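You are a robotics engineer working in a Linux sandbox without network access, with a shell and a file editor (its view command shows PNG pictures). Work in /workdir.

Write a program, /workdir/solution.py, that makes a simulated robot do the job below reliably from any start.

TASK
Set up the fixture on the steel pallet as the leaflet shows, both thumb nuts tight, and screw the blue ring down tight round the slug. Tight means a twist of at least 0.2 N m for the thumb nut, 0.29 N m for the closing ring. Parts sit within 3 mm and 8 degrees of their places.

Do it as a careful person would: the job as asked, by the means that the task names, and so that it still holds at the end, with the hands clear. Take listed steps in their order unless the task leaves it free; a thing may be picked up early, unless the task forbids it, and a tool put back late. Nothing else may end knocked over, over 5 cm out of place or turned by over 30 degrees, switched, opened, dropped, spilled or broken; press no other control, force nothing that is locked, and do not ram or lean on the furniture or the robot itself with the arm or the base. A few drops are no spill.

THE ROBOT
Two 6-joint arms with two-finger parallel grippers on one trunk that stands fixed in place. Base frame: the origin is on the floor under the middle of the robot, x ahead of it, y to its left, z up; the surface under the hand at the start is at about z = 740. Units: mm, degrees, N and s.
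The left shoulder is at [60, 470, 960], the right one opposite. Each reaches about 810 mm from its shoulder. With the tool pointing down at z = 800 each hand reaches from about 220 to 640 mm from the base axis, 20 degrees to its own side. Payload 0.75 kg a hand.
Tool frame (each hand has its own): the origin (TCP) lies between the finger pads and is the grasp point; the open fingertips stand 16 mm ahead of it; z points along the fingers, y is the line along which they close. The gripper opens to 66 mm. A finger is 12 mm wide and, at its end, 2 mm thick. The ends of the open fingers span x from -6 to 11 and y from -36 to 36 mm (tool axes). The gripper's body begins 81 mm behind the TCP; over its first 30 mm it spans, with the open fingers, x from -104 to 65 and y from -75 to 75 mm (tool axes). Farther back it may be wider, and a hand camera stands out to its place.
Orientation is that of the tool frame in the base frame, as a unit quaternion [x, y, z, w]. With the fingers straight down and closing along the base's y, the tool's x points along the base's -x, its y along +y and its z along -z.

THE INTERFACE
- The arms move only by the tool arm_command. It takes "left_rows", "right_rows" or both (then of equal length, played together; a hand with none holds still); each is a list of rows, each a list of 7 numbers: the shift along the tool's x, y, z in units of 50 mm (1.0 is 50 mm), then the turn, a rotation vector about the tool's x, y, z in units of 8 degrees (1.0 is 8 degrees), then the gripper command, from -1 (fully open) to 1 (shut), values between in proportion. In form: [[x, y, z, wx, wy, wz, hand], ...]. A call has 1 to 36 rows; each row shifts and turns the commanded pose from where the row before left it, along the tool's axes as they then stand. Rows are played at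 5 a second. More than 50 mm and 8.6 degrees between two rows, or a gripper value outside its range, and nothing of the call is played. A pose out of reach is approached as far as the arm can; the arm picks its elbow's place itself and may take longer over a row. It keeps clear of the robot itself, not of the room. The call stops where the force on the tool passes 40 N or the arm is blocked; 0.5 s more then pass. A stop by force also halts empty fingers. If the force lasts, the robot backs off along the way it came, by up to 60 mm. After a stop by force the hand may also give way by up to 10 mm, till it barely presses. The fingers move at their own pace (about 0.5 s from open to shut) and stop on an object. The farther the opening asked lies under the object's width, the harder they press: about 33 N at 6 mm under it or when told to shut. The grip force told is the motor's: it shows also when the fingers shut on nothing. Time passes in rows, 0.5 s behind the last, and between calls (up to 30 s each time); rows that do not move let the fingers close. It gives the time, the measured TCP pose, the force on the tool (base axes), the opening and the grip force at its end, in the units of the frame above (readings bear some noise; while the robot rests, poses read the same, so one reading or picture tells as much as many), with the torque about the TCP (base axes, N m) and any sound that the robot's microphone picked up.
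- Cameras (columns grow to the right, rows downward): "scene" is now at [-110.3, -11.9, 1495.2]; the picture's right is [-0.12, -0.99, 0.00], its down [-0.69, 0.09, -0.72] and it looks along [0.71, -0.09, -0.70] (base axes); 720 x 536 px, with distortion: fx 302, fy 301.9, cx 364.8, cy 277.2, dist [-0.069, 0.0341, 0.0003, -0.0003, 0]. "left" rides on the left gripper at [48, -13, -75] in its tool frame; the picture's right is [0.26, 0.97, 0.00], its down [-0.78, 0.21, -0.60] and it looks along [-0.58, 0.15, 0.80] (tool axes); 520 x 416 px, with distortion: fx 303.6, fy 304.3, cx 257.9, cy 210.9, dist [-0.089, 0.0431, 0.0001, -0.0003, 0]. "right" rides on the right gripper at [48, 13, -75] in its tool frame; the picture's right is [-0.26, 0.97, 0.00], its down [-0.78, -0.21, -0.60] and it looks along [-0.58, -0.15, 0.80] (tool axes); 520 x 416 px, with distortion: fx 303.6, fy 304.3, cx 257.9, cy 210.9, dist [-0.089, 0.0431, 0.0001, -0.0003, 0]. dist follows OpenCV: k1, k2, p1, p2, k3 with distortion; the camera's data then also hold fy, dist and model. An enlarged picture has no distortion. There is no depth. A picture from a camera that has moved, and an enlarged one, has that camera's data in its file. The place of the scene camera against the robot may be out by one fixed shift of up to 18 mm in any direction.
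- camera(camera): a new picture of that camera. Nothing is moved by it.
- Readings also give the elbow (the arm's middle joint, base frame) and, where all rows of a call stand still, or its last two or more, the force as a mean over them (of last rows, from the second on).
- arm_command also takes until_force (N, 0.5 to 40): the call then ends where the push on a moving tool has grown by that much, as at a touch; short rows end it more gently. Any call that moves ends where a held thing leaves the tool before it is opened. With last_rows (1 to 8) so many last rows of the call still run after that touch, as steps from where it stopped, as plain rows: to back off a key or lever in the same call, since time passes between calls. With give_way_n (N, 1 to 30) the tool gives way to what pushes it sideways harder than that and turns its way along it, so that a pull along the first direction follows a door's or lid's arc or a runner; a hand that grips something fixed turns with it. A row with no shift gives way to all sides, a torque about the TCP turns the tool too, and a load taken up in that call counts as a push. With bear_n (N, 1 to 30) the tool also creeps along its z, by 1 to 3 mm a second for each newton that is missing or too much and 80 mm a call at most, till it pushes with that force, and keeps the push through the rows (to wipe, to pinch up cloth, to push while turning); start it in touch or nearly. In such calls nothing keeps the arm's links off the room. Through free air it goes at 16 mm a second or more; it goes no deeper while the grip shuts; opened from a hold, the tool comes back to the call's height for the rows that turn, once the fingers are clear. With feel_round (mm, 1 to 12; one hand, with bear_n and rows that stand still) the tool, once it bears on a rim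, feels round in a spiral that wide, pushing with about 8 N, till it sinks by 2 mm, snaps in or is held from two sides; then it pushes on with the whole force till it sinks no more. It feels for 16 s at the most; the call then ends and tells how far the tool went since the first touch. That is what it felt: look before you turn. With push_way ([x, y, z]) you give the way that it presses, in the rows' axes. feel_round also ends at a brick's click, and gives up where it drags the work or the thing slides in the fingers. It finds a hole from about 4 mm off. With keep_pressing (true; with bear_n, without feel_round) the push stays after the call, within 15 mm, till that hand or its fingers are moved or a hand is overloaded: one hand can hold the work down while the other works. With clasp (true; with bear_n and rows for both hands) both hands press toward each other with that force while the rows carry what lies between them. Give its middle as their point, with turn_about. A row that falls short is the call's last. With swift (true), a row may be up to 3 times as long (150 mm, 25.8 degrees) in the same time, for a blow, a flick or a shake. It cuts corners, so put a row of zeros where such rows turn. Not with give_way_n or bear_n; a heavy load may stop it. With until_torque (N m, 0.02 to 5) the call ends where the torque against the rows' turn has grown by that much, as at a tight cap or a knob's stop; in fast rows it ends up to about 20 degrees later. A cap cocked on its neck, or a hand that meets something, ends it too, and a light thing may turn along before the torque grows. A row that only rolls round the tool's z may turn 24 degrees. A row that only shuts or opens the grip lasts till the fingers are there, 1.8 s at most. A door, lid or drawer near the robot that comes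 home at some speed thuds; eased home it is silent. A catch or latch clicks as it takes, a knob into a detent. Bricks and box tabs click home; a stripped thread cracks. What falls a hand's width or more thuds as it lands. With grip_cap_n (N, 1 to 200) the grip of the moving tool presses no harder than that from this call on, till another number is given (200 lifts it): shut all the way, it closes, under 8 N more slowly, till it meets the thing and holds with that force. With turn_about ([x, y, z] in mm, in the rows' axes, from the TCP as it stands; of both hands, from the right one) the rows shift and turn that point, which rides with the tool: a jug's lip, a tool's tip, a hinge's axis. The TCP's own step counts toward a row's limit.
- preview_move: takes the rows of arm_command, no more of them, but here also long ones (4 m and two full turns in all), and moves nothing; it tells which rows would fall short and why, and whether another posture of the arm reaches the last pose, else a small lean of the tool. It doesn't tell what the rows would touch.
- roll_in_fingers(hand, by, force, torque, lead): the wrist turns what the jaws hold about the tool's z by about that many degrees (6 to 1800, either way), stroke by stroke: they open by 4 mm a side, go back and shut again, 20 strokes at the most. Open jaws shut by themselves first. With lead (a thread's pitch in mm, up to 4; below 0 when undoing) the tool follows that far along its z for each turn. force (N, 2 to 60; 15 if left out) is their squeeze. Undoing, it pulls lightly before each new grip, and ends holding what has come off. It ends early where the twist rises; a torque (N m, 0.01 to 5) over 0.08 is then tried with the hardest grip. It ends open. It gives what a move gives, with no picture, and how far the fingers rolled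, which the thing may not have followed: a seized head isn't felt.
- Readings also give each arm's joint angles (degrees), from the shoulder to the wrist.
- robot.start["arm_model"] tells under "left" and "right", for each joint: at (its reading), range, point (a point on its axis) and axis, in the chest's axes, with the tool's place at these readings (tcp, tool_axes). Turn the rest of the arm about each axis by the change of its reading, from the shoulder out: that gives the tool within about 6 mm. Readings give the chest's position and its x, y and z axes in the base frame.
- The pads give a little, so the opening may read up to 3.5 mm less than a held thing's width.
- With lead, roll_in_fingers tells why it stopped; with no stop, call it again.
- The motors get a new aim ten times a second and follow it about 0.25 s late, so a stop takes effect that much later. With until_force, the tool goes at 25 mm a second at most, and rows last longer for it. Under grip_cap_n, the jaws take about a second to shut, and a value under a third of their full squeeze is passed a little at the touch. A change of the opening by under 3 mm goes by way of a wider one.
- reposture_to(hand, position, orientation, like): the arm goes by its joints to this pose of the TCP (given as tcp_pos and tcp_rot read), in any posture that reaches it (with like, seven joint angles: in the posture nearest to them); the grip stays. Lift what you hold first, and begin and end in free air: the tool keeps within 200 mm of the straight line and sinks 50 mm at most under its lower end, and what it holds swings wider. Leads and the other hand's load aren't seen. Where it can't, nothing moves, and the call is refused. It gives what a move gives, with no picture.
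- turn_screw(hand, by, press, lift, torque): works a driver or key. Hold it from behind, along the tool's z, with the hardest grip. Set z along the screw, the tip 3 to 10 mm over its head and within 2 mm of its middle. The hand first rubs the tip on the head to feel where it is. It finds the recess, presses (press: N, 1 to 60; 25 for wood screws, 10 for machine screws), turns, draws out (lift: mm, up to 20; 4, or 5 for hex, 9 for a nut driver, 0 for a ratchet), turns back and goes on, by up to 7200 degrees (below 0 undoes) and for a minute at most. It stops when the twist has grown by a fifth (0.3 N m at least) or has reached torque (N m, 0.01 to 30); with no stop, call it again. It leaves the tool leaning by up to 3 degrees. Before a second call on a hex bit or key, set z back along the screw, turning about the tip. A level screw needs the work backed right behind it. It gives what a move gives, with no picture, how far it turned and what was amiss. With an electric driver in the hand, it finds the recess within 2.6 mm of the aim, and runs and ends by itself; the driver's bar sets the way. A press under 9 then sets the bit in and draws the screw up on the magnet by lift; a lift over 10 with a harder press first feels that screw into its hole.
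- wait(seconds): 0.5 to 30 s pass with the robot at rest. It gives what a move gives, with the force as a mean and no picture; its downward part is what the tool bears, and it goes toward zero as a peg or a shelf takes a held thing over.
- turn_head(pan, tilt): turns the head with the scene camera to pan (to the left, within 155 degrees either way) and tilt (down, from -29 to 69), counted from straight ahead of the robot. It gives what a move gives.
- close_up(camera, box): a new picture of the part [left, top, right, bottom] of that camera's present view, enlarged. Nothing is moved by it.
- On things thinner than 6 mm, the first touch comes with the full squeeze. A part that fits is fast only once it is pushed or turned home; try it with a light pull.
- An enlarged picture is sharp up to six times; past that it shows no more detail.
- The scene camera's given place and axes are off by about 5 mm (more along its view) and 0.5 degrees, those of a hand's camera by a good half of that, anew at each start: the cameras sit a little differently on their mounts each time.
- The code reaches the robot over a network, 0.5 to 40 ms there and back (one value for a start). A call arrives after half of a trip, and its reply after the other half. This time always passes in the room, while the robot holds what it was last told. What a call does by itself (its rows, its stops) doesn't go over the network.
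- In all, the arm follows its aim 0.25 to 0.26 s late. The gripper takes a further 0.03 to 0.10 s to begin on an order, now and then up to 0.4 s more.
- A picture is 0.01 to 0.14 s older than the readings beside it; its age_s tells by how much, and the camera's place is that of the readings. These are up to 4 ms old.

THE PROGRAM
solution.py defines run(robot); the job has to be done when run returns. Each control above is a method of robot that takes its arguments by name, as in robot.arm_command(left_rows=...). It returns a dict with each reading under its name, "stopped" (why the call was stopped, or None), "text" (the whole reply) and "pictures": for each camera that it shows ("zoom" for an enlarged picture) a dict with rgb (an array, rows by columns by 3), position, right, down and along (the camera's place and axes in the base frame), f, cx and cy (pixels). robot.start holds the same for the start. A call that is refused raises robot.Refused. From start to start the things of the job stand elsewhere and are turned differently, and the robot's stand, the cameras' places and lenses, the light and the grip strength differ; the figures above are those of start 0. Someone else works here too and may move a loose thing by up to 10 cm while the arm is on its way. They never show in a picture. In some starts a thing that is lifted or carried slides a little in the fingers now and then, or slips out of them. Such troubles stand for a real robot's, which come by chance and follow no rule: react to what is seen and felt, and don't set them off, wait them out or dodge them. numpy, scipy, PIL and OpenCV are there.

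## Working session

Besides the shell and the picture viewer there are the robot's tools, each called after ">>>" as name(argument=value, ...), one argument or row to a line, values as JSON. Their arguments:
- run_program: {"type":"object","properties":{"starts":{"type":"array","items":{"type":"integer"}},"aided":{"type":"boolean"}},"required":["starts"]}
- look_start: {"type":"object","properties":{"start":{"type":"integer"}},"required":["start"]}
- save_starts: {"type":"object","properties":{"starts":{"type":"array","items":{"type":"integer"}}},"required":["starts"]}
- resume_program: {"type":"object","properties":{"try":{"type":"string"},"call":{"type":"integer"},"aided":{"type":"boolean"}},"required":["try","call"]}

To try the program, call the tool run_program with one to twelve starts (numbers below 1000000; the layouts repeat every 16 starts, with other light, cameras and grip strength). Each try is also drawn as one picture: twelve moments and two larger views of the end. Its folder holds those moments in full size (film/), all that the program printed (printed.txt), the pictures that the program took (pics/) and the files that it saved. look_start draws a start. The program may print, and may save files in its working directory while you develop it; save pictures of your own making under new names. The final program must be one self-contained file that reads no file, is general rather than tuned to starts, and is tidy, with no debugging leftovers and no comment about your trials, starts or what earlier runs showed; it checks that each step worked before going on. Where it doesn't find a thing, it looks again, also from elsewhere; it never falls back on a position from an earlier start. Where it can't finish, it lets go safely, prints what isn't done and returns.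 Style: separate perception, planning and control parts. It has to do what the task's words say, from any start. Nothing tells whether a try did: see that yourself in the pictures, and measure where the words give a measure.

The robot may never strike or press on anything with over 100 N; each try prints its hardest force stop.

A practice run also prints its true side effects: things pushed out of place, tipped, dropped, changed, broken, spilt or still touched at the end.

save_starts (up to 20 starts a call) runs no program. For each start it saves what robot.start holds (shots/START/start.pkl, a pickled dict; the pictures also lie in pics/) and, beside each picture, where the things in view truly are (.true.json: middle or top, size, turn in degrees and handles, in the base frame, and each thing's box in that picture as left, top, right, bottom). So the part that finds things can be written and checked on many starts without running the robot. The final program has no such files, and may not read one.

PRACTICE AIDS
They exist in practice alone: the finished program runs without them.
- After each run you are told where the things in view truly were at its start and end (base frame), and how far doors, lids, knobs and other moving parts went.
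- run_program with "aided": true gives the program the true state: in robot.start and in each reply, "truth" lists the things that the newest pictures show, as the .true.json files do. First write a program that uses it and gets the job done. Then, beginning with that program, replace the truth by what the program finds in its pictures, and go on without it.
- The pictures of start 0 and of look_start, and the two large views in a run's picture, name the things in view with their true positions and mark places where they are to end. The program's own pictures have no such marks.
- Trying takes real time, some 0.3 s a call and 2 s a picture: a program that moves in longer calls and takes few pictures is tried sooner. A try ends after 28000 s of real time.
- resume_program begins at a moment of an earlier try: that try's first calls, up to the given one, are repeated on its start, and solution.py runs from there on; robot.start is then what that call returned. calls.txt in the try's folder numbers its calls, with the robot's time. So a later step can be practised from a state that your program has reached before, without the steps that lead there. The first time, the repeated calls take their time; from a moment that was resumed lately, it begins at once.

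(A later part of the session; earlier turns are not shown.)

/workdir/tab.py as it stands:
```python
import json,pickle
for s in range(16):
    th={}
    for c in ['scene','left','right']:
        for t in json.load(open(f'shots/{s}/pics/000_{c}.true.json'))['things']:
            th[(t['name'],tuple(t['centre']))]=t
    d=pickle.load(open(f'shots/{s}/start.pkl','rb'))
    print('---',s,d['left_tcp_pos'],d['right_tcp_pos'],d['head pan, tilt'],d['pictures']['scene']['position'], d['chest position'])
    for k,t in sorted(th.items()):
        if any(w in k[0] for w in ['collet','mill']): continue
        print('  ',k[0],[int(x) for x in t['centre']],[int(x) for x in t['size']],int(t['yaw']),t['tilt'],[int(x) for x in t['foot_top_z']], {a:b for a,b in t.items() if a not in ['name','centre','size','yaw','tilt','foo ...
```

```bash
cd /workdir; cat src/i_job.py
```

```text
# =====================================================================================
# THE JOB
# =====================================================================================

class Handler:
    """Picks parts up and puts them down."""

    def __init__(self, world):
        self.world, self.planner = world, Planner(world)

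    def park(self, arm):
        """Takes a hand out to its own side, clear of the other hand and of the scene camera's view."""
        side = np.sign(arm.chain.shoulder[1])
        goal = shift(330, side * 470, 1030) @ DOWNWARD
        if gap(arm.pose, goal)[0] > 30:
            if self.world.terrain is None:
                arm.follow(list(arm.q + np.outer(eased(10), arm.calibration.solve(goal) - arm.q)))
            else:
                self.travel(arm, goal)

    def make_way(self, arm):
        for other in self.world.link.arms:
            if other is not arm:
                self.park(other)

    def travel(self, arm, goal):
        path = self.planner.route(arm, goal)
        if path is None:
            raise Setback('there is no free path')
        self.check(arm, arm.follow(path) if path else None)

    def check(self, arm, stopped=None):
        """Makes sure that a move ran to its end and that the load is still in the fingers."""
        if arm.load and arm.width < arm.grip_width - 4:
            self.world.bodies.remove(arm.load)
            kind, arm.load = arm.load.kind, None
            raise Setback(f'the {kind} slipped out of the fingers')
        if stopped:
            raise Setback(f'the arm was stopped: {stopped}')

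    def carry_out(self, part, plan):
        arm, seat = plan.arm, plan.seat
        spin = inverse(seat.pose) @ plan.end if seat else None
        self.pick(part, plan)
        if seat:
            self.enter(arm, seat, spin)
            self.sink(arm, seat, spin)
            self.release(arm)
            self.gauge(arm, seat, part, 1.0 if seat.height(part) < seat.rest + 1.2 else 2.5)
        elif plan.slides:
            self.slide(arm, plan)
        else:
            self.set_down(arm, plan.end)

    # ---- picking

    def pick(self, part, plan):
        arm, grasp = plan.arm, plan.grasp
        part.pose, hold = plan.start, inverse(grasp.pose)
        self.make_way(arm)
        arm.opening = grasp.opening
        self.travel(arm, part.pose @ grasp.pose @ shift(-Planner.APPROACH * Z))
        self.world.confirm(arm, part)
        goal = part.pose @ inverse(hold)
        above = goal @ shift(-0.6 * Planner.APPROACH * Z)
        self.check(arm, arm.follow(arm.line(above, 12) + arm.line(goal @ shift(-3 * Z), 8, above)))
        self.world.confirm(arm, part)
        goal = part.pose @ inverse(hold)
        arm.trim(goal, 10 * Z, spread((0.9, 0.9, 1.3), 1.5), np.eye(3), 4)
        arm.set_opening(0, grip_cap_n=200)
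        if abs(arm.width + arm.PAD_GIVE - grasp.width) > 3:
            arm.set_opening(grasp.opening)
            raise Setback(f'the fingers did not close on the {part.kind} as they should')
        self.take(arm, part, hold)

    @staticmethod
    def take(arm, part, planned):
        """Notes a part as held: closing has centred it between the pads and laid it along them."""
        offset = twist_to(planned, inverse(arm.pose) @ part.pose)
        offset[1] = offset[3] = offset[5] = 0
        arm.load, arm.hold, arm.grip_width = part, screw(offset, planned[:3, 3]) @ planned, arm.width
        part.sigma = spread((1.2, 0.4, 1.2), (1.0, 3.0, 1.5))
        arm.carry_load()
        arm.friction.loosen(0.5)
        arm.calibration.loosen(0.02)

    def release(self, arm):
        """Lets go of the load where it is and draws the fingers back."""
        part = arm.load
        arm.relax()
        arm.load = None
        self.world.put(part, 1.5)
        arm.set_opening(arm.grip_width + 9)
        arm.friction.loosen(0.5)
        self.check(arm, arm.move(arm.pose @ shift(-32 * Z), 10))
        return part

    def withdraw(self, arm):
        """Frees a hand from whatever it was doing, and leaves its load on the board."""
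        if not arm.load and arm.opening == 0:
            arm.set_opening(arm.width + 9)
        self.lift(arm, 45)
        if arm.load:
            end = self.planner.refuge(arm)
            if end is None:
                raise Setback(f'there is no place for the {arm.load.kind}')
            self.set_down(arm, end)

    def lift(self, arm, height):
        """Raises a hand that is low, drawing it toward the shoulder as far as its reach demands."""
        pose = arm.pose
        if pose[2, 3] < BOARD_Z + 170:
            goal = shift(height * (Z if arm.load else unit(Z - pose[:3, 2]))) @ pose
            shortfall = max(0.0, 3 - arm.chain.slack(arm.calibration.bare(goal)))
            arm.move(shift(-shortfall * unit(arm.chain.wrist(goal))) @ goal, 10)

    def lower_and_open(self, arm):
        """Lets go of the load on whatever lies under it."""
        drop = arm.load.skin[:, 2].min() - BENCH_Z
        arm.push(arm.line(shift(-drop * Z) @ arm.pose, 5), until_force=12)
        self.release(arm)

    # ---- placing

    def sight(self, arm, point):
        """Measures the held part against the things below it."""
        sighting = self.world.look(arm, point, overhead=True)
        self.check(arm)
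        return sighting

    def line_up(self, arm, pose, gap_mm, tolerance, tries):
        """Brings the held part over a pose, on the arc along which the shoulder would lower it there."""
        arc = arm.chain.jacobian(arm.q)[:3, 1]
        arc = arc / arc[2]
        return arm.trim(shift(gap_mm * arc) @ pose @ inverse(arm.hold), arm.hold[:3, 3], tolerance, np.c_[X, Y, arc], tries)

    def set_down(self, arm, end):
        """Rests the held part on the board."""
        part = arm.load
        self.travel(arm, shift(18 * Z) @ end @ inverse(arm.hold))
        self.sight(arm, part.middle)
        end = shift(Z * (BOARD_Z - part.at(end).skin[:, 2].min())) @ end
        arm.move(shift(6 * Z) @ end @ inverse(arm.hold), 8)
        self.line_up(arm, end, 5, spread(2.5, 1.5), 2)
        arm.push(arm.line(shift(-3 * Z) @ end @ inverse(arm.hold), 3))
        self.check(arm)
        self.release(arm)
        part.pose = shift((part.pose - end)[:3, 3] * (1, 1, 0)) @ settled(part, end)
        self.world.put(part, 2.0)

    def slide(self, arm, plan):
        """Draws the held part along the ground."""
        self.check(arm, arm.move(shift(1.5 * Z) @ plan.end @ inverse(plan.start) @ arm.pose, 5))
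        part = self.release(arm)
        part.pose = shift((part.pose - plan.end)[:3, 3] * (1, 1, 0)) @ plan.end

    def enter(self, arm, seat, spin):
        """Starts the held part into its guide; spin is the turn that it is to have in its seat."""
        part = arm.load

        def tool(height):
            return shift(height * Z) @ seat.pose @ spin @ inverse(arm.hold)

        self.travel(arm, tool(seat.hover))
        self.sight(arm, part.pose[:3, 3] - 5 * Z)
        for attempt in range(5):
            self.check(arm, arm.move(tool(seat.entry + 4.5), 7))
            self.sight(arm, part.pose[:3, 3])
            yaw = 0.4 if part.kind in ('riser', 'chuck') else 1.5
            miss = self.line_up(arm, shift(seat.entry * Z) @ seat.pose @ spin, 3.2, spread((0.45, 0.45, 1.5), (1.0, 1.0, yaw)), 8)
            start = seat.height(part)
            dip = arm.dip(seat.height(part) - seat.entry + 1.5)
            stopped = arm.push([(arm.q + dip) / 2, dip, dip] + arm.line(tool(seat.entry - 6.5), 2.5, arm.calibration.pose(dip)))
            if not stopped and seat.height(part) > seat.entry - 4 and arm.force[2] < 6:
                stopped = arm.push(arm.line(tool(seat.entry - 9), 3))
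            say('   enter', part.kind, f'miss {miss:.1f} from {start - seat.entry:.1f} to {seat.height(part) - seat.entry:.1f}', twist_to(seat.pose, part.pose)[:2], arm.force)
            self.check(arm, stopped)
            if seat.height(part) < seat.entry - 4:
                return
            arm.relax()
            arm.move(tool(seat.entry + 9), 7)
        raise Setback(f'{seat.name} does not go in')

    def sink(self, arm, seat, spin):
        """Lowers a started part till it rests."""
        part = arm.load
        for beyond in (2, 5, 8):
            goal = shift((seat.rest - beyond) * Z) @ seat.pose @ spin
            stopped = arm.push(arm.line(goal @ inverse(arm.hold), 5), until_force=14)
            say('   sink', part.kind, f'{seat.height(part):.1f}', twist_to(seat.pose, part.pose)[:2], arm.force)
            self.check(arm)
            if seat.height(part) < seat.rest + (12 if stopped else 1.2):
                return

    def gauge(self, arm, seat, part, doubt=2.5):
        """Measures how high a part that was let go sits in its guide, where it is known within the doubt."""
        part.sigma = spread((0.5, 0.5, doubt), 1.5)
        sighting = self.world.look(arm, part.middle, overhead=True)
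        if sighting.share(part) < 0.68 or abs(seat.height(part) - seat.rest) > 2:
            upright = swing(part.axis, Z, part.middle) @ part.pose
            lowest = shift(seat.pose[:3, 3] - upright[:3, 3]) @ upright
            sighting.seek(part, [shift(height * Z) @ lowest for height in np.arange(0, seat.entry + 3, 3.5)])
        if sighting.share(part) < 0.4:
            self.world.bodies.remove(part)
            raise Setback(f'{seat.name} is not where it was put')
        say('   gauge', f'{seat.height(part):.1f}', twist_to(seat.pose, part.pose)[:2], f'{angle_between(part.axis, Z):.1f}', f'{sighting.share(part):.2f}')
        return seat.height(part)


class Turner:
    """Screws a nut or the ring down: stroke by stroke with a light grip, then tight with the full one."""

    STROKE_GRIPS = dict(nut=25, ring=15)
    RESISTANCE, WRIST_FRICTION, WRIST_STIFFNESS = 0.13, 0.045, 0.09

    def __init__(self, handler, seat):
        self.handler, self.seat, self.part = handler, seat, seat.part
        self.arm, self.grasp, poses = handler.planner.strokes(self.part)
        if self.arm is None:
            raise Setback(f'no hand can turn {seat.name}')
        self.sweep = 5.0 * (len(poses) - 1)
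        self.opening = min(self.grasp.width + 10, Arm.FULL_OPENING)
        self.first = inverse(self.part.pose) @ poses[0] @ self.grasp.pose
        self.wanted = 1.5 * seat.twist + self.WRIST_FRICTION

    def screw_down(self):
        """Gives the twist that the part bore in the end."""
        say('SCREW', self.seat.name, self.arm.side, self.grasp.lean, self.sweep)
        handler, arm, twists = self.handler, self.arm, []
        handler.make_way(arm)
        arm.opening = self.opening
        handler.travel(arm, self.part.pose @ self.first @ shift(-30 * Z))
        self.height()
        handler.check(arm, arm.move(self.part.pose @ self.first, 8))
        height = self.height()
        free = height > 0.6
        for _ in range(6):
            if free:
                self.run_down()
            twist = self.tighten()
            height, free = self.height(), twist < self.RESISTANCE and not twists
            if not free:
                twists.append(twist)
            if len(twists) == 3 or twist > 1.1 * self.seat.twist:
                break
        if twists and height > 2.5:
            self.back_off()
            raise Setback(f'{self.seat.name} jams before it is down')
        handler.check(arm, arm.move(arm.pose @ shift(-32 * Z), 10))
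        if not twists:
            raise Setback(f'{self.seat.name} does not get tight')
        return max(twists)

    def height(self):
        return self.handler.gauge(self.arm, self.seat, self.part)

    def grip(self, force):
        """Closes the fingers round the part where a stroke begins."""
        arm = self.arm
        arm.trim(self.part.pose @ self.first, 10 * Z, spread((0.8, 0.8, 1.8), (1.0, 1.0, 5)), np.eye(3), 4)
        arm.set_opening(0, grip_cap_n=force)
        if abs(arm.width + arm.PAD_GIVE - self.grasp.width) > 3:
            raise Setback(f'the fingers did not close on {self.seat.name} as they should')

    def swing_back(self):
        """Opens the fingers and turns them back to where a stroke begins; gives the angle."""
        arm = self.arm
        arm.set_opening(self.opening, grip_cap_n=200)
        angle = (bearing((self.part.pose @ self.first)[:3, 1]) - bearing(arm.pose[:3, 1]) + 20) % 360 - 20
        self.handler.check(arm, arm.follow(self.arc(-angle)))
        return angle

    def arc(self, angle, press=0.0):
        """The joints' path that takes the hand clockwise round the part, leaning on it by so many mm."""
        arm = self.arm
        if self.grasp.lean == 0:
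            return [arm.dip(press) + np.eye(6)[5] * share * angle for share in eased(abs(angle) / 22)]
        return [arm.calibration.solve(shift(-press * Z) @ turn(Z, -share * angle, self.part.middle) @ arm.pose)
                for share in eased(abs(angle) / 6)]

    def run_down(self):
        """Turns the part till it resists."""
        arm, unseen = self.arm, 0.0
        for stroke in range(int(3300 / self.sweep) + 1):
            self.grip(self.STROKE_GRIPS[self.part.kind])
            resists = arm.push(self.arc(self.sweep, 1.5), until_torque=self.RESISTANCE)
            strayed = norm((carry(arm.pose, 10 * Z) - self.part.middle)[:2]) > 4
            say('   stroke', stroke, f'{arm.q[5]:.0f}', arm.pose[:3, 3] - self.part.pose[:3, 3], arm.force, f'{arm.twist:.2f}', bool(resists), 'strayed' * int(strayed))
            unseen += self.swing_back()
            if resists or strayed or unseen > 500:
                unseen = 0.0
                if self.height() < 0.3 or resists:
                    return
        raise Setback(f'{self.seat.name} does not run down')

    def tighten(self):
        """Turns on in small steps; gives the highest twist that lasted for two readings.

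        Where the fingers slip early, a quick turn follows, in which they hold more.
        """
        arm = self.arm
        self.grip(200)
        lead, pose, angle, twists = arm.aim - arm.q, arm.pose, 0.0, [0.0, 0.0]
        while angle < min(42, self.sweep) and min(twists[-2:]) < self.wanted:
            angle += np.clip((self.wanted - arm.twist) / self.WRIST_STIFFNESS, 0.8, 3.0)
            aim = arm.calibration.solve(turn(Z, -angle, self.part.middle) @ pose) + lead
            self.handler.check(arm, arm.command([arm.aim + np.eye(6)[5] * (aim - arm.aim) if self.grasp.lean == 0 else aim]))
            twists.append(arm.twist)
            say(f'      tighten {angle:.1f} {arm.twist:.2f}', arm.force)
        borne = float(np.convolve(twists, (0.5, 0.5)).max()) - self.WRIST_FRICTION
        if borne < 1.25 * self.seat.twist and self.sweep > 90:
            stopped = arm.push(self.arc(40), until_torque=self.wanted)
            say('   quick', stopped, arm.pose[:3, 3] - self.part.pose[:3, 3], arm.force)
        self.swing_back()
        return borne

    def back_off(self):
        """Undoes the part by one stroke."""
        self.arm.follow(self.arc(self.sweep))
        self.arm.set_opening(0, grip_cap_n=200)
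        self.arm.push(self.arc(-self.sweep, 1.5), until_torque=2 * self.wanted)


class Job:
    """The steps of the leaflet, each checked before the next begins."""

    HEAD_POSES = ((3, 52, 1.0), (3, 48, 1.4), (20, 50, 1.4), (-15, 50, 1.4))
    LOOKOUTS = ((400, 230, -90), (330, 120, 0), (380, 150, 80))
    STEPS_PER_GROUP = 22

    def __init__(self, robot):
        self.link = Link(robot)
        self.world = World(self.link)
        self.handler = Handler(self.world)
        self.groups = []

    def work(self):
        self.begin()
        for seats in self.groups:
            self.complete(seats)

    def begin(self):
        for arm in self.link.arms:
            self.world.calibrate_camera(arm)
            self.handler.park(arm)
        for head_pose in self.HEAD_POSES:
            view = self.world.find_kit(*head_pose)
            if view:
                self.groups = make_seats(self.world.pallet)
                return self.world.survey(view)
        raise Setback('the pallet is nowhere to be seen')

    def complete(self, seats):
        """Fills a group of seats, taking stock after each setback."""
        trouble = None
        for _ in range(self.STEPS_PER_GROUP):
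            try:
                if trouble:
                    self.recover(seats)
                trouble = None
                self.step(seats)
            except Setback as setback:
                print(f'Trying again, because {setback}.')
                say('SETBACK', setback)
                trouble = setback
            if all(seat.finished for seat in seats) and not trouble:
                return
        raise Setback(trouble or f'{seats[0].name} does not get to its place')

    def step(self, seats):
        for seat in seats:
            if seat.part and not seat.finished:
                seat.borne = Turner(self.handler, seat).screw_down()
                say('BORNE', seat.name, seat.borne)
                return
        empty = [seat for seat in seats if not seat.part]
        if empty:
            self.advance(empty)
            self.note_seated(seats)

    def loose(self, kind):
        return [body for body in self.world.bodies if body.loose and body.kind == kind]

    def note_seated(self, seats):
        for seat in seats:
            if seat.part not in self.world.bodies:
                seat.part = next((part for part in self.loose(seat.kind) if seat.holds(part)), None)
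                if seat.part:
                    seat.part.loose, seat.part.sigma = False, spread(0.2, 0.3)

    def advance(self, seats):
        """Brings one part to one of the empty seats, or a step nearer to it."""
        handler, kind = self.handler, seats[0].kind
        if not self.loose(kind):
            self.search(kind)
        stuck = [part for part in self.loose(kind) if any(seat.guides(part) for seat in seats)]
        plans = [(handler.planner.transfer(part, seats), part) for part in stuck or self.loose(kind)]
        plan, part = min(plans, key=lambda entry: entry[0].cost)
        if plan.arm is None:
            self.world.refute(part)
            raise Setback(f'no hand can take the {kind}')
        say('PLAN', kind, plan.arm.side, f'cost {plan.cost:.2f} lean {plan.grasp.lean} depth {plan.grasp.depth} seat {bool(plan.seat)}', part.middle, plan.start[:3, 2], plan.end[:3, 3], plan.end[:3, 2])
        try:
            handler.carry_out(part, plan)
        except Setback:
            handler.planner.shunned.append((plan.arm, (plan.end if plan.arm.load else plan.start) @ plan.grasp.pose))
            raise

    def clear_hands(self):
        for arm in self.link.arms:
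            self.handler.withdraw(arm)
        for arm in self.link.arms:
            self.handler.park(arm)

    def recover(self, seats):
        """Frees the hands and looks at the whole bench again."""
        self.clear_hands()
        self.world.survey(self.world.mosaic(), seats)
        self.note_seated(seats)

    def search(self, kind):
        """Looks for a part that the survey missed: farther round, then from the hands."""
        self.clear_hands()
        self.world.survey(self.world.mosaic(4, 3, 1.4))
        for arm, (x, y, yaw) in itertools.product(self.link.arms, self.LOOKOUTS):
            if not self.loose(kind):
                side = np.sign(arm.chain.shoulder[1])
                self.handler.make_way(arm)
                arm.opening = arm.FULL_OPENING
                self.handler.travel(arm, shift(x, side * y, BOARD_Z + 165) @ turn(Z, side * yaw) @ DOWNWARD)
                self.world.scan(arm)
        if not self.loose(kind):
            self.world.refuted.clear()
            raise Setback(f'the {kind} is nowhere to be seen')

    def stand_down(self):
        """Lets go of everything and takes the hands away from the work."""
        for arm in self.link.arms:
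            for action in (self.handler.withdraw, lambda arm: arm.load and self.handler.lower_and_open(arm), self.handler.park):
                try:
                    action(arm)
                except Setback as setback:
                    print(f'While clearing the {arm.side} hand, {setback}.')

    def undone(self):
        seats = [seat for group in self.groups for seat in group]
        return [seat.fault for seat in seats if seat.fault] if seats else ['nothing is in place']


def run(robot):
    job = Job(robot)
    try:
        job.work()
    except Setback as setback:
        print(f'Giving up, because {setback}.')
    job.stand_down()
    undone = job.undone()
    print('Not done: ' + '; '.join(undone) + '.' if undone else 'The fixture is set up, and both nuts and the ring are tight.')
```

```bash
cd /workdir; cat dev/hooks.py; cat dev/lib.py; cat dev/build.py; cat dev/sub.py; cat dev/e12.py; cat dev/t21.py; python3 tab.py | head -40
```

```text
# ---------------- dev hooks
import pickle, time, os, sys
np.set_printoptions(precision=2, suppress=True, linewidth=200)
TXT = open('log.txt', 'w'); REC = []; NCALL = [0]; T0 = time.time()
def say(*a): print(*a, file=TXT, flush=True)
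def dtw(t): return np.r_[t[:3], np.degrees(t[3:])]
TN = {'steel pallet':'pallet','dowel pin':'pin','riser plate':'riser','chuck body':'chuck','soft jaw':'jaw','slim aluminium slug':'slug','thumb nut':'nut','closing ring':'ring'}
TRUTH = []; OFF = [None]
def terr(b, since, w):
    ts = [t for n, t in TRUTH if n >= since and TN[t['name']] == b.kind]
    if OFF[0] is None:
        ps = [t for n, t in TRUTH if TN[t['name']] == 'pallet']
        if ps: OFF[0] = np.array(ps[-1]['centre']) - w.pallet.middle
    if not ts or OFF[0] is None: return ''
    t = min(ts, key=lambda t: norm(t['centre'] - b.middle - OFF[0])); e = b.middle + OFF[0] - t['centre']; a = angle_between(b.axis, Z)
    da = min(abs(a - t['tilt']), abs(180 - a - t['tilt']))
    return f"!{e.round(0).astype(int)}t{a:.0f}/{t['tilt']}" if norm(e) > 2.5 or da > 3 else ''
TIME_CAP = 1600
class Spy:
    def __init__(s, r): s.r = r; s.start = r.start; s.Refused = r.Refused; s.t = s.t0 = r.start.get('t', 0)
    def __getattr__(s, n):
        def f(**kw):
            if s.t - s.t0 > TIME_CAP: raise RuntimeError('dev time cap')
            r = getattr(s.r, n)(**kw); NCALL[0] += 1; s.t = r.get('t', s.t)
            for t in r.get('truth') or []:
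                if t['name'] in TN: TRUTH.append((NCALL[0], t))
            if n not in ('close_up',):
                REC.append((n, kw, {k: v for k, v in r.items() if k not in ('pictures', 'truth')}))
                if r.get('stopped') or n not in ('arm_command', 'turn_head') or 'ound' in r['text'] or 'heard' in r['text']:
                    say('   CALL', NCALL[0], n, {k: v for k, v in kw.items() if 'rows' not in k}, '|', ' / '.join(l for l in r['text'].split('\n') if not l.startswith(('left_', 'right_', 'chest', 'head', 'truth')))[:500])
            return r
        return f
def _draw(view, bodies, others, k=1):
    im = np.ascontiguousarray(cv2.resize(view.rgb[..., ::-1], None, fx=k, fy=k))
    for b in bodies:
        t = Trace(view, b, others)
        if len(t):
            t.match(0.3, 1.2)
            for p, s in zip(t.pixels, t.strength):
                cv2.circle(im, tuple(int(x) for x in ((p + .5) * k - .5) * 16), 14, (0, 255, 0) if s > 0.25 else (0, 0, 255), -1, cv2.LINE_AA, 4)
    return im
class _P(pickle.Pickler):
    light = False
    def persistent_id(s, o):
        if isinstance(o, type) and globals().get(o.__name__) is o and o.__name__ not in ('Rotation',): return ('class', o.__name__)
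        if isinstance(o, Shape):
            for k, v in SHAPES.items():
                if v is o: return ('shape', k)
        if isinstance(o, View): o._maps = {}; o._padded = (None, None)
        if s.light and isinstance(o, Link): return ('link', json.dumps({k: v for k, v in o.reading.items() if 'width' in k}))
def dumps(o, light):
    import io
    f = io.BytesIO(); p = _P(f); p.light = light; p.dump(o); return f.getvalue()
import json
_look = World.look; NLOOK = [0]; LOOKS = []
def look(self, arm, focus, *a, **kw):
    since = NCALL[0] + 1; t = time.process_time(); before = arm.pose; hold = arm.hold; snap = dumps((self.bodies, arm, self.scene_pose), True)
    s = _look(self, arm, focus, *a, **kw); NLOOK[0] += 1; t = time.process_time() - t
    say(f'   look{NLOOK[0]} c{NCALL[0]} t{self.link.robot.t:.0f}', arm.side[0], 'd', dtw(twist_to(before, arm.pose)).round(1), f'q{s.quality(s.things):.2f}',
        ' '.join(f'{b.kind}{s.share(b):.2f}{terr(b, since, self)}' for b in s.things + [arm.load] * bool(arm.load) if norm(b.middle - focus) < 45 or b is arm.load),
        *(('hold', dtw(twist_to(hold, arm.hold)).round(1)) if arm.load else ()), f'{t:.1f}s')
    ims = [_draw(v, s.things + s.gripper[:2] + [arm.load] * bool(arm.load), s.others) for v in s.views + s.overhead]
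    cv2.imwrite(f'look{NLOOK[0]:03d}.jpg', np.hstack([cv2.resize(i, (int(i.shape[1] * 417 / i.shape[0]), 417), interpolation=cv2.INTER_AREA) for i in ims]), [cv2.IMWRITE_JPEG_QUALITY, 88])
    pickle.dump(dict(call=NCALL[0], snap=snap, focus=focus, n=len(s.views), pose=arm.pose, kw={k: (self.bodies.index(v) if isinstance(v, Body) else v) for k, v in kw.items()},
                     views=[(cv2.imencode('.jpg', v.rgb, [cv2.IMWRITE_JPEG_QUALITY, 97])[1], v.f, v.centre) for v in s.views + s.overhead]), open(f'look{NLOOK[0]:03d}.pkl', 'wb'))
    return s
World.look = look
_survey = World.survey; NSURV = [0]
def survey(self, view, seats=()):
    t = time.process_time(); since = NCALL[0] - 12; _survey(self, view, seats); NSURV[0] += 1
    say(f'SURVEY{NSURV[0]} c{NCALL[0]} {time.process_time() - t:.0f}s', ' '.join(f'{b.kind}{b.seen:.2f}{terr(b, since, self)}' for b in self.bodies if b.loose or b.kind in ('holder', 'pallet')), 'missing', self.missing())
    cv2.imwrite(f'survey{NSURV[0]}.jpg', _draw(view, self.bodies, self.bodies)); cv2.imwrite(f'survey{NSURV[0]}_raw.jpg', view.rgb[..., ::-1], [cv2.IMWRITE_JPEG_QUALITY, 97])
    pickle.dump((view.f, view.centre, view.pose, [(b.kind, b.pose, b.loose) for b in self.bodies], [t for n, t in TRUTH if n >= since]), open(f'survey{NSURV[0]}.pkl', 'wb'))
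World.survey = survey
_complete = Job.complete
def complete(self, seats):
    checkpoint(seats[0].kind, self); _complete(self, seats)
if os.environ.get('X') is None: Job.STEPS_PER_GROUP = 10
Job.complete = complete
_follow = Arm.follow; MOVES = []
def follow(self, path, *a, **kw):
    q0 = self.q
    r = _follow(self, path, *a, **kw)
    MOVES.append((self.side, q0, np.array(path), self.q, kw))
    if VERBOSE: say(f'      go c{NCALL[0]} n{len(path)}', 'dq', path[-1] - q0, 'err', self.q - path[-1], 'mm', twist_to(self.chain.forward(path[-1]), self.chain.forward(self.q))[:3], 'F', self.link.reading[self.side + '_contact_force'])
    return r
Arm.follow = follow
VERBOSE = False
def checkpoint(name, obj):
    link = obj.link; robot = link.robot; link.robot = None
    open(f'ck_{name}_{NCALL[0]}.pkl', 'wb').write(dumps((obj, {k: v for k, v in robot.start.items() if k != 'truth'}, NCALL[0]), False))
    link.robot = robot; say('CHECKPOINT', name, NCALL[0])
def restore(path, robot):
    class U(pickle.Unpickler):
        def persistent_load(s, p): return globals()[p[1]] if p[0] == 'class' else SHAPES[p[1]]
    obj, start, NCALL[0] = U(open(path, 'rb')).load()
    obj.link.robot = robot; robot.start = start
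    return obj
def run(robot):
    import traceback
    try: main(Spy(robot))
    except Exception: say(traceback.format_exc()); print(traceback.format_exc()[-600:])
    finally:
        pickle.dump(dict(rec=REC, truth=TRUTH, moves=MOVES), open('log.pkl', 'wb')); print('real', round(time.time() - T0), 'cpu', round(time.process_time()))
import glob,sys,pickle,json,time
sys.path.insert(0,'/workdir/dev')
for _f in sorted(glob.glob('/workdir/src/[a-z]_*.py')):
    exec(compile(open(_f).read(),_f,'exec'))
from mont import mont
np.set_printoptions(precision=2,suppress=True,linewidth=170)
def undist(p):
    if 'dist' not in p: return p
    K=np.array([[p['f'],0,p['cx']],[0,p['fy'],p['cy']],[0,0,1]]); K2=K.copy(); K2[1,1]=p['f']
    return dict(p,rgb=cv2.undistort(p['rgb'],K,np.array(p['dist']),None,K2))
def draw(view,bodies,others=None,k=1,img=None,col=None):
    im=cv2.resize(view.rgb[...,::-1],None,fx=k,fy=k,interpolation=cv2.INTER_CUBIC) if img is None else img
    for b in bodies:
        t=Trace(view,b,bodies if others is None else others)
        if not len(t): continue
        t.match(0.3,1.2)
        for p,s,o in zip(t.pixels,t.strength,t.offsets):
            cv2.circle(im,tuple(int(x) for x in ((p+.5)*k-.5)*16),16,col or ((0,255,0) if s>0.25 else (0,0,255)),-1,cv2.LINE_AA,4)
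    return im
def loadlog(run): return pickle.load(open(glob.glob(f'/workdir/runs/{run}*/log.pkl')[0],'rb'))
def readpose(r,h): return frame(Rotation.from_quat(r[h+'_tcp_rot']).as_matrix(),r[h+'_tcp_pos'])
def truth(s):
    th={}
    for c in ['scene','left','right']:
        for t in json.load(open(f'/workdir/shots/{s%16}/pics/000_{c}.true.json'))['things']: th[(t['name'],tuple(t['centre']))]=t
    return list(th.values())
def survey_views(s):
    L=pickle.load(open(glob.glob(f'/workdir/runs/00[56]_start{s}/log.pkl')[0],'rb'))
    return [View(r['pictures']['zoom']) for n,k,r in L if n=='close_up']

def dtw(t): return np.r_[t[:3], np.degrees(t[3:])]
def say(*a): print(*a)
class _Obj: pass
class _U(pickle.Unpickler):
    def persistent_load(s,p):
        if p[0]=='link': o=_Obj(); o.reading=json.loads(p[1]); return o
        return globals()[p[1]] if p[0]=='class' else SHAPES[p[1]]
def loadck(path): return _U(open(glob.glob('/workdir/runs/'+path)[0],'rb')).load()[0]
def mkview(v,pose):
    R=pose[:3,:3].T; return View(dict(rgb=cv2.imdecode(v[0],1),f=v[1],cx=v[2][0],cy=v[2][1],right=R[0],down=R[1],along=R[2],position=pose[:3,3]))
def loadlook(run,n):
    import io
    d=pickle.load(open(sorted(glob.glob(f'/workdir/runs/{run}*/look{n:03d}.pkl'),key=len)[0],'rb'))
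    w=World(None); w.bodies,arm,w.scene_pose=_U(io.BytesIO(d['snap'])).load()
    w.pallet,w.board=w.bodies[:2]
    views=[mkview(v,arm.pose@arm.mount) for v in d['views'][:d['n']]]; over=[mkview(v,w.scene_pose) for v in d['views'][d['n']:]]
    return w,arm,views,over,d
def show(s,path='/workdir/v/a.png'):
    ims=[draw(v,s.things+s.gripper[:2]+[s.arm.load]*bool(s.arm.load),s.others) for v in s.views+s.overhead]
    im=np.hstack([cv2.resize(i,(int(i.shape[1]*417/i.shape[0]),417),interpolation=cv2.INTER_AREA) for i in ims])
    if path: cv2.imwrite(path,im)
    return im
def loadsurvey(run,n):
    f,c,pose,bs,tr=pickle.load(open(glob.glob(f'/workdir/runs/{run}/survey{n}.pkl')[0],'rb'))
    R=pose[:3,:3].T; rgb=cv2.imread(glob.glob(f'/workdir/runs/{run}/survey{n}_raw.jpg')[0])[...,::-1].copy()
    return View(dict(rgb=rgb,f=f,cx=c[0],cy=c[1],right=R[0],down=R[1],along=R[2],position=pose[:3,3])),bs,tr
def desc(plan):
    if plan.arm is None: return 'NONE'
    ln=lambda p: angle_between((p@plan.grasp.pose)[:3,2],-Z); sl=lambda p: plan.arm.chain.slack(plan.arm.calibration.bare(p@plan.grasp.pose))
    return f'{plan.arm.side} cost {plan.cost:.1f} lean {plan.grasp.lean} depth {plan.grasp.depth} tool {ln(plan.start):.0f},{ln(plan.end):.0f} slack {sl(plan.start):.0f},{sl(plan.end):.0f} seat {bool(plan.seat)} end {plan.end[:3,3]} {plan.end[:3,2]}'
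import sys,glob
src=''.join(open(f).read() for f in sorted(glob.glob('/workdir/src/[a-z]_*.py')))
if len(sys.argv)>1:
    src="import os\nos.environ['OPENBLAS_NUM_THREADS']='1'\n"+src+'\n_run = globals().get("run")\ndef main(robot): _run(robot)\n'+open('/workdir/dev/hooks.py').read()+''.join(open(f'/workdir/dev/{a}.py').read() for a in sys.argv[1:] if a!='-')
open('/workdir/solution.py','w').write(src)
def sub(p,a,b,n=1):
    p='/workdir/'+p; s=open(p).read(); assert s.count(a)>=1,(p,a); open(p,'w').write(s.replace(a,b) if n==0 else s.replace(a,b,n))
def cut(p,a,b,new):
    "replace from start of a up to start of b (None: end)"
    p='/workdir/'+p; s=open(p).read(); i=s.index(a); j=len(s) if b is None else s.index(b,i+1); open(p,'w').write(s[:i]+new+s[j:])

def main(robot):
    job = restore('/workdir/runs/021_start6/ck_chuck_98.pkl', robot)
    h = job.handler; part = job.loose('chuck')[0]; seats = job.groups[2]
    plan = h.planner.transfer(part, seats); arm = plan.arm
    h.pick(part, plan)
    say(arm.chain.lengths)
    inward = unit((arm.chain.shoulder - arm.pose[:3, 3]) * (1, 1, 0))
    s = arm.move(shift(inward * 50 + 3 * Z) @ arm.pose, 5); say('slide', s, arm.q, arm.pose[:3, 3])
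    s = arm.move(shift(40 * Z) @ arm.pose, 10); say('lift', s, arm.q, arm.pose[:3, 3])
    home = arm.q.copy(); home[0] = -25
    s = arm.follow(list(arm.q + np.outer(eased(5), home - arm.q)))
    for lean in (15, 0, 40):
        for lift, bend in ((50, 60), (58, 52), (62, 45), (60, 30), (65, 40), (65, 28), (68, 36), (70, 30), (70, 20), (73, 22)):
            goal = np.array([-25, lift, bend, 0, 180 - lean - lift - bend, home[5]])
            if arm.calibration.pose(goal)[2, 3] < 805: continue
            s = arm.follow(list(arm.q + np.outer(eased(6), goal - arm.q)))
            q0 = arm.q.copy(); aim = arm.aim.copy()
            s2 = arm.command([aim - np.eye(6)[1] * 1.7, aim - np.eye(6)[1] * 3.5]); q1 = arm.q.copy()
            job.link.call('wait', seconds=0.5)
            r = norm((arm.pose[:3, 3] - arm.chain.shoulder)[:2])
            say(lean, q0[1:3], f'r{r:.0f} z{arm.pose[2,3]:.0f} moved {q1[1] - q0[1]:.2f} {arm.q[1] - q0[1]:.2f}', s, s2, arm.force)
            arm.command([arm.q])
            if arm.q[1] - q0[1] > -0.6:
                arm.follow([arm.q + np.array([0, 0, k, 0, -2 * k, 0]) for k in (1, 2, 3)])
from lib import *
class Fake:
    def __init__(s,st): s.start=st
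def mk(s):
    st=pickle.load(open(f'/workdir/shots/{s}/start.pkl','rb'))
    job=Job(Fake(st)); w=job.world
    pose,bs=pickle.load(open(f'/tmp/world{s}.pkl','rb')); w.bodies=[Body(k,p) for k,p in bs]; w.pallet,w.board=w.bodies[:2]
    v=stitch(survey_views(s),1500); v.pose=pose
    for b in w.bodies:
        if b.kind in w.KIT: w.put(b,1.5)
    w.terrain=Terrain(Finder(v,w.board),w.bodies); job.groups=make_seats(w.pallet)
    return job
if __name__=='__main__':
  for s in map(int,sys.argv[1:]):
    job=mk(s); w=job.world; P=job.handler.planner; out=[]; t0=time.time()
    for seats in job.groups:
        for it in range(8):
            empty=[x for x in seats if not x.part]
            if not empty: break
            plan,part=min(((P.transfer(p,empty),p) for p in job.loose(seats[0].kind)),key=lambda e:e[0].cost)
            if plan.arm is None: out.append(f'{part.kind}:NONE{part.middle.round()}'); [setattr(x,'part',1) for x in empty]; break
            ln=lambda p: angle_between((p@plan.grasp.pose)[:3,2],-Z)
            out.append(f'{part.kind}:{plan.arm.side[0]}{plan.cost:.1f}({ln(plan.start):.0f},{ln(plan.end):.0f})'+('>' if plan.seat is None else ''))
            part.pose=plan.end if plan.seat else settled(part,plan.end)
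            if plan.end[2,2]<.999: out[-1]+=f't{angle_between(plan.end[:3,2],Z):.0f}'
            if plan.seat is not None:
                x=plan.seat; x.part=part; part.loose=False
                if x.twist:
                    a,g,ps=P.strokes(part); out.append(f'[{a.side[0]}{g.lean}/{len(ps)*5}]' if a else '[NOSTROKE]')
    print(s,f'{time.time()-t0:.0f}s',' '.join(out),flush=True)
--- 0 [342.1, 92.4, 1028.5] [372.9, -188.7, 1018.2] [-7.0, 44.1] [-110.3  -11.9 1495.2] [0.1, -0.1, 960.0]
   chuck body [541, 228, 775] [150, 56, 36] -93 13 [740, 809] 
   closing ring [445, -339, 765] [58, 58, 30] 173 25 [738, 793] 
   dowel pin [284, 174, 778] [10, 10, 40] 12 0 [758, 798] 
   dowel pin [330, -83, 778] [10, 10, 40] 179 0 [758, 798] 
   fixture kit board [410, -50, 759] [540, 300, 38] -90 0 [740, 778] 
   riser plate [395, 135, 765] [150, 56, 14] -90 0 [758, 772] 
   slim aluminium slug [534, -77, 787] [25, 25, 58] 17 0 [758, 816] 
   soft jaw [400, -260, 777] [36, 16, 38] -90 0 [758, 796] 
   soft jaw [400, -185, 777] [36, 16, 38] -90 0 [758, 796] 
   steel pallet [400, -50, 792] [170, 100, 69] -90 0 [758, 827] 
   thumb nut [487, -65, 766] [26, 26, 17] 14 0 [758, 775] 
   thumb nut [533, -345, 748] [26, 26, 17] 95 0 [740, 757] 
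--- 1 [336.7, 109.1, 974.9] [373.3, -189.2, 1013.2] [8.5, 49.7] [-116.8   13.4 1486. ] [-0.2, -0.1, 960.2]
   chuck body [554, 88, 776] [150, 56, 36] 96 0 [758, 794] 
   closing ring [584, -204, 773] [58, 58, 30] 154 0 [758, 788] 
   dowel pin [320, -109, 778] [10, 10, 40] -105 0 [758, 798] 
   dowel pin [369, -3, 778] [10, 10, 40] -20 0 [758, 798] 
   fixture kit board [460, 0, 759] [540, 300, 38] -90 0 [740, 778] 
   fixture leaflet [765, 66, 873] [420, 193, 265] -87 0 [740, 1005] 
   riser plate [459, 202, 765] [150, 56, 14] -99 0 [758, 772] 
   slim aluminium slug [276, 36, 753] [25, 25, 58] -91 90 [735, 770] 
   soft jaw [450, -210, 777] [36, 16, 38] -90 0 [758, 796] 
   soft jaw [450, -135, 777] [36, 16, 38] -90 0 [758, 796] 
   steel pallet [450, 0, 792] [170, 100, 69] -90 0 [758, 827] 
   thumb nut [327, -219, 766] [26, 26, 17] -82 0 [758, 775] 
   thumb nut [489, -199, 766] [26, 26, 17] -169 0 [758, 775] 
--- 2 [344.3, 83.1, 1042.6] [325.9, -262.9, 1086.3] [-2.9, 44.3] [-109.8   -4.9 1495. ] [0.0, -0.1, 960.0]
   chuck body [582, 219, 776] [150, 56, 36] 178 0 [758, 794] 
   closing ring [315, -172, 773] [58, 58, 30] -107 0 [758, 788] 
   dowel pin [347, -24, 778] [10, 10, 40] 150 0 [758, 798] 
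   dowel pin [380, -202, 778] [10, 10, 40] 134 0 [758, 798] 
   fixture kit board [460, -50, 759] [540, 300, 38] -90 0 [740, 778] 
   riser plate [450, 164, 765] [150, 56, 14] -78 0 [758, 772] 
   slim aluminium slug [411, -353, 752] [25, 25, 58] 0 90 [738, 767] 
   soft jaw [450, -260, 777] [36, 16, 38] -90 0 [758, 796] 
   soft jaw [450, -185, 777] [36, 16, 38] -90 0 [758, 796] 
   steel pallet [450, -50, 792] [170, 100, 69] -90 0 [758, 827] 
   thumb nut [333, -337, 748] [26, 26, 17] -134 0 [740, 757] 
   thumb nut [622, -308, 751] [26, 26, 17] -49 46 [733, 770] 
```

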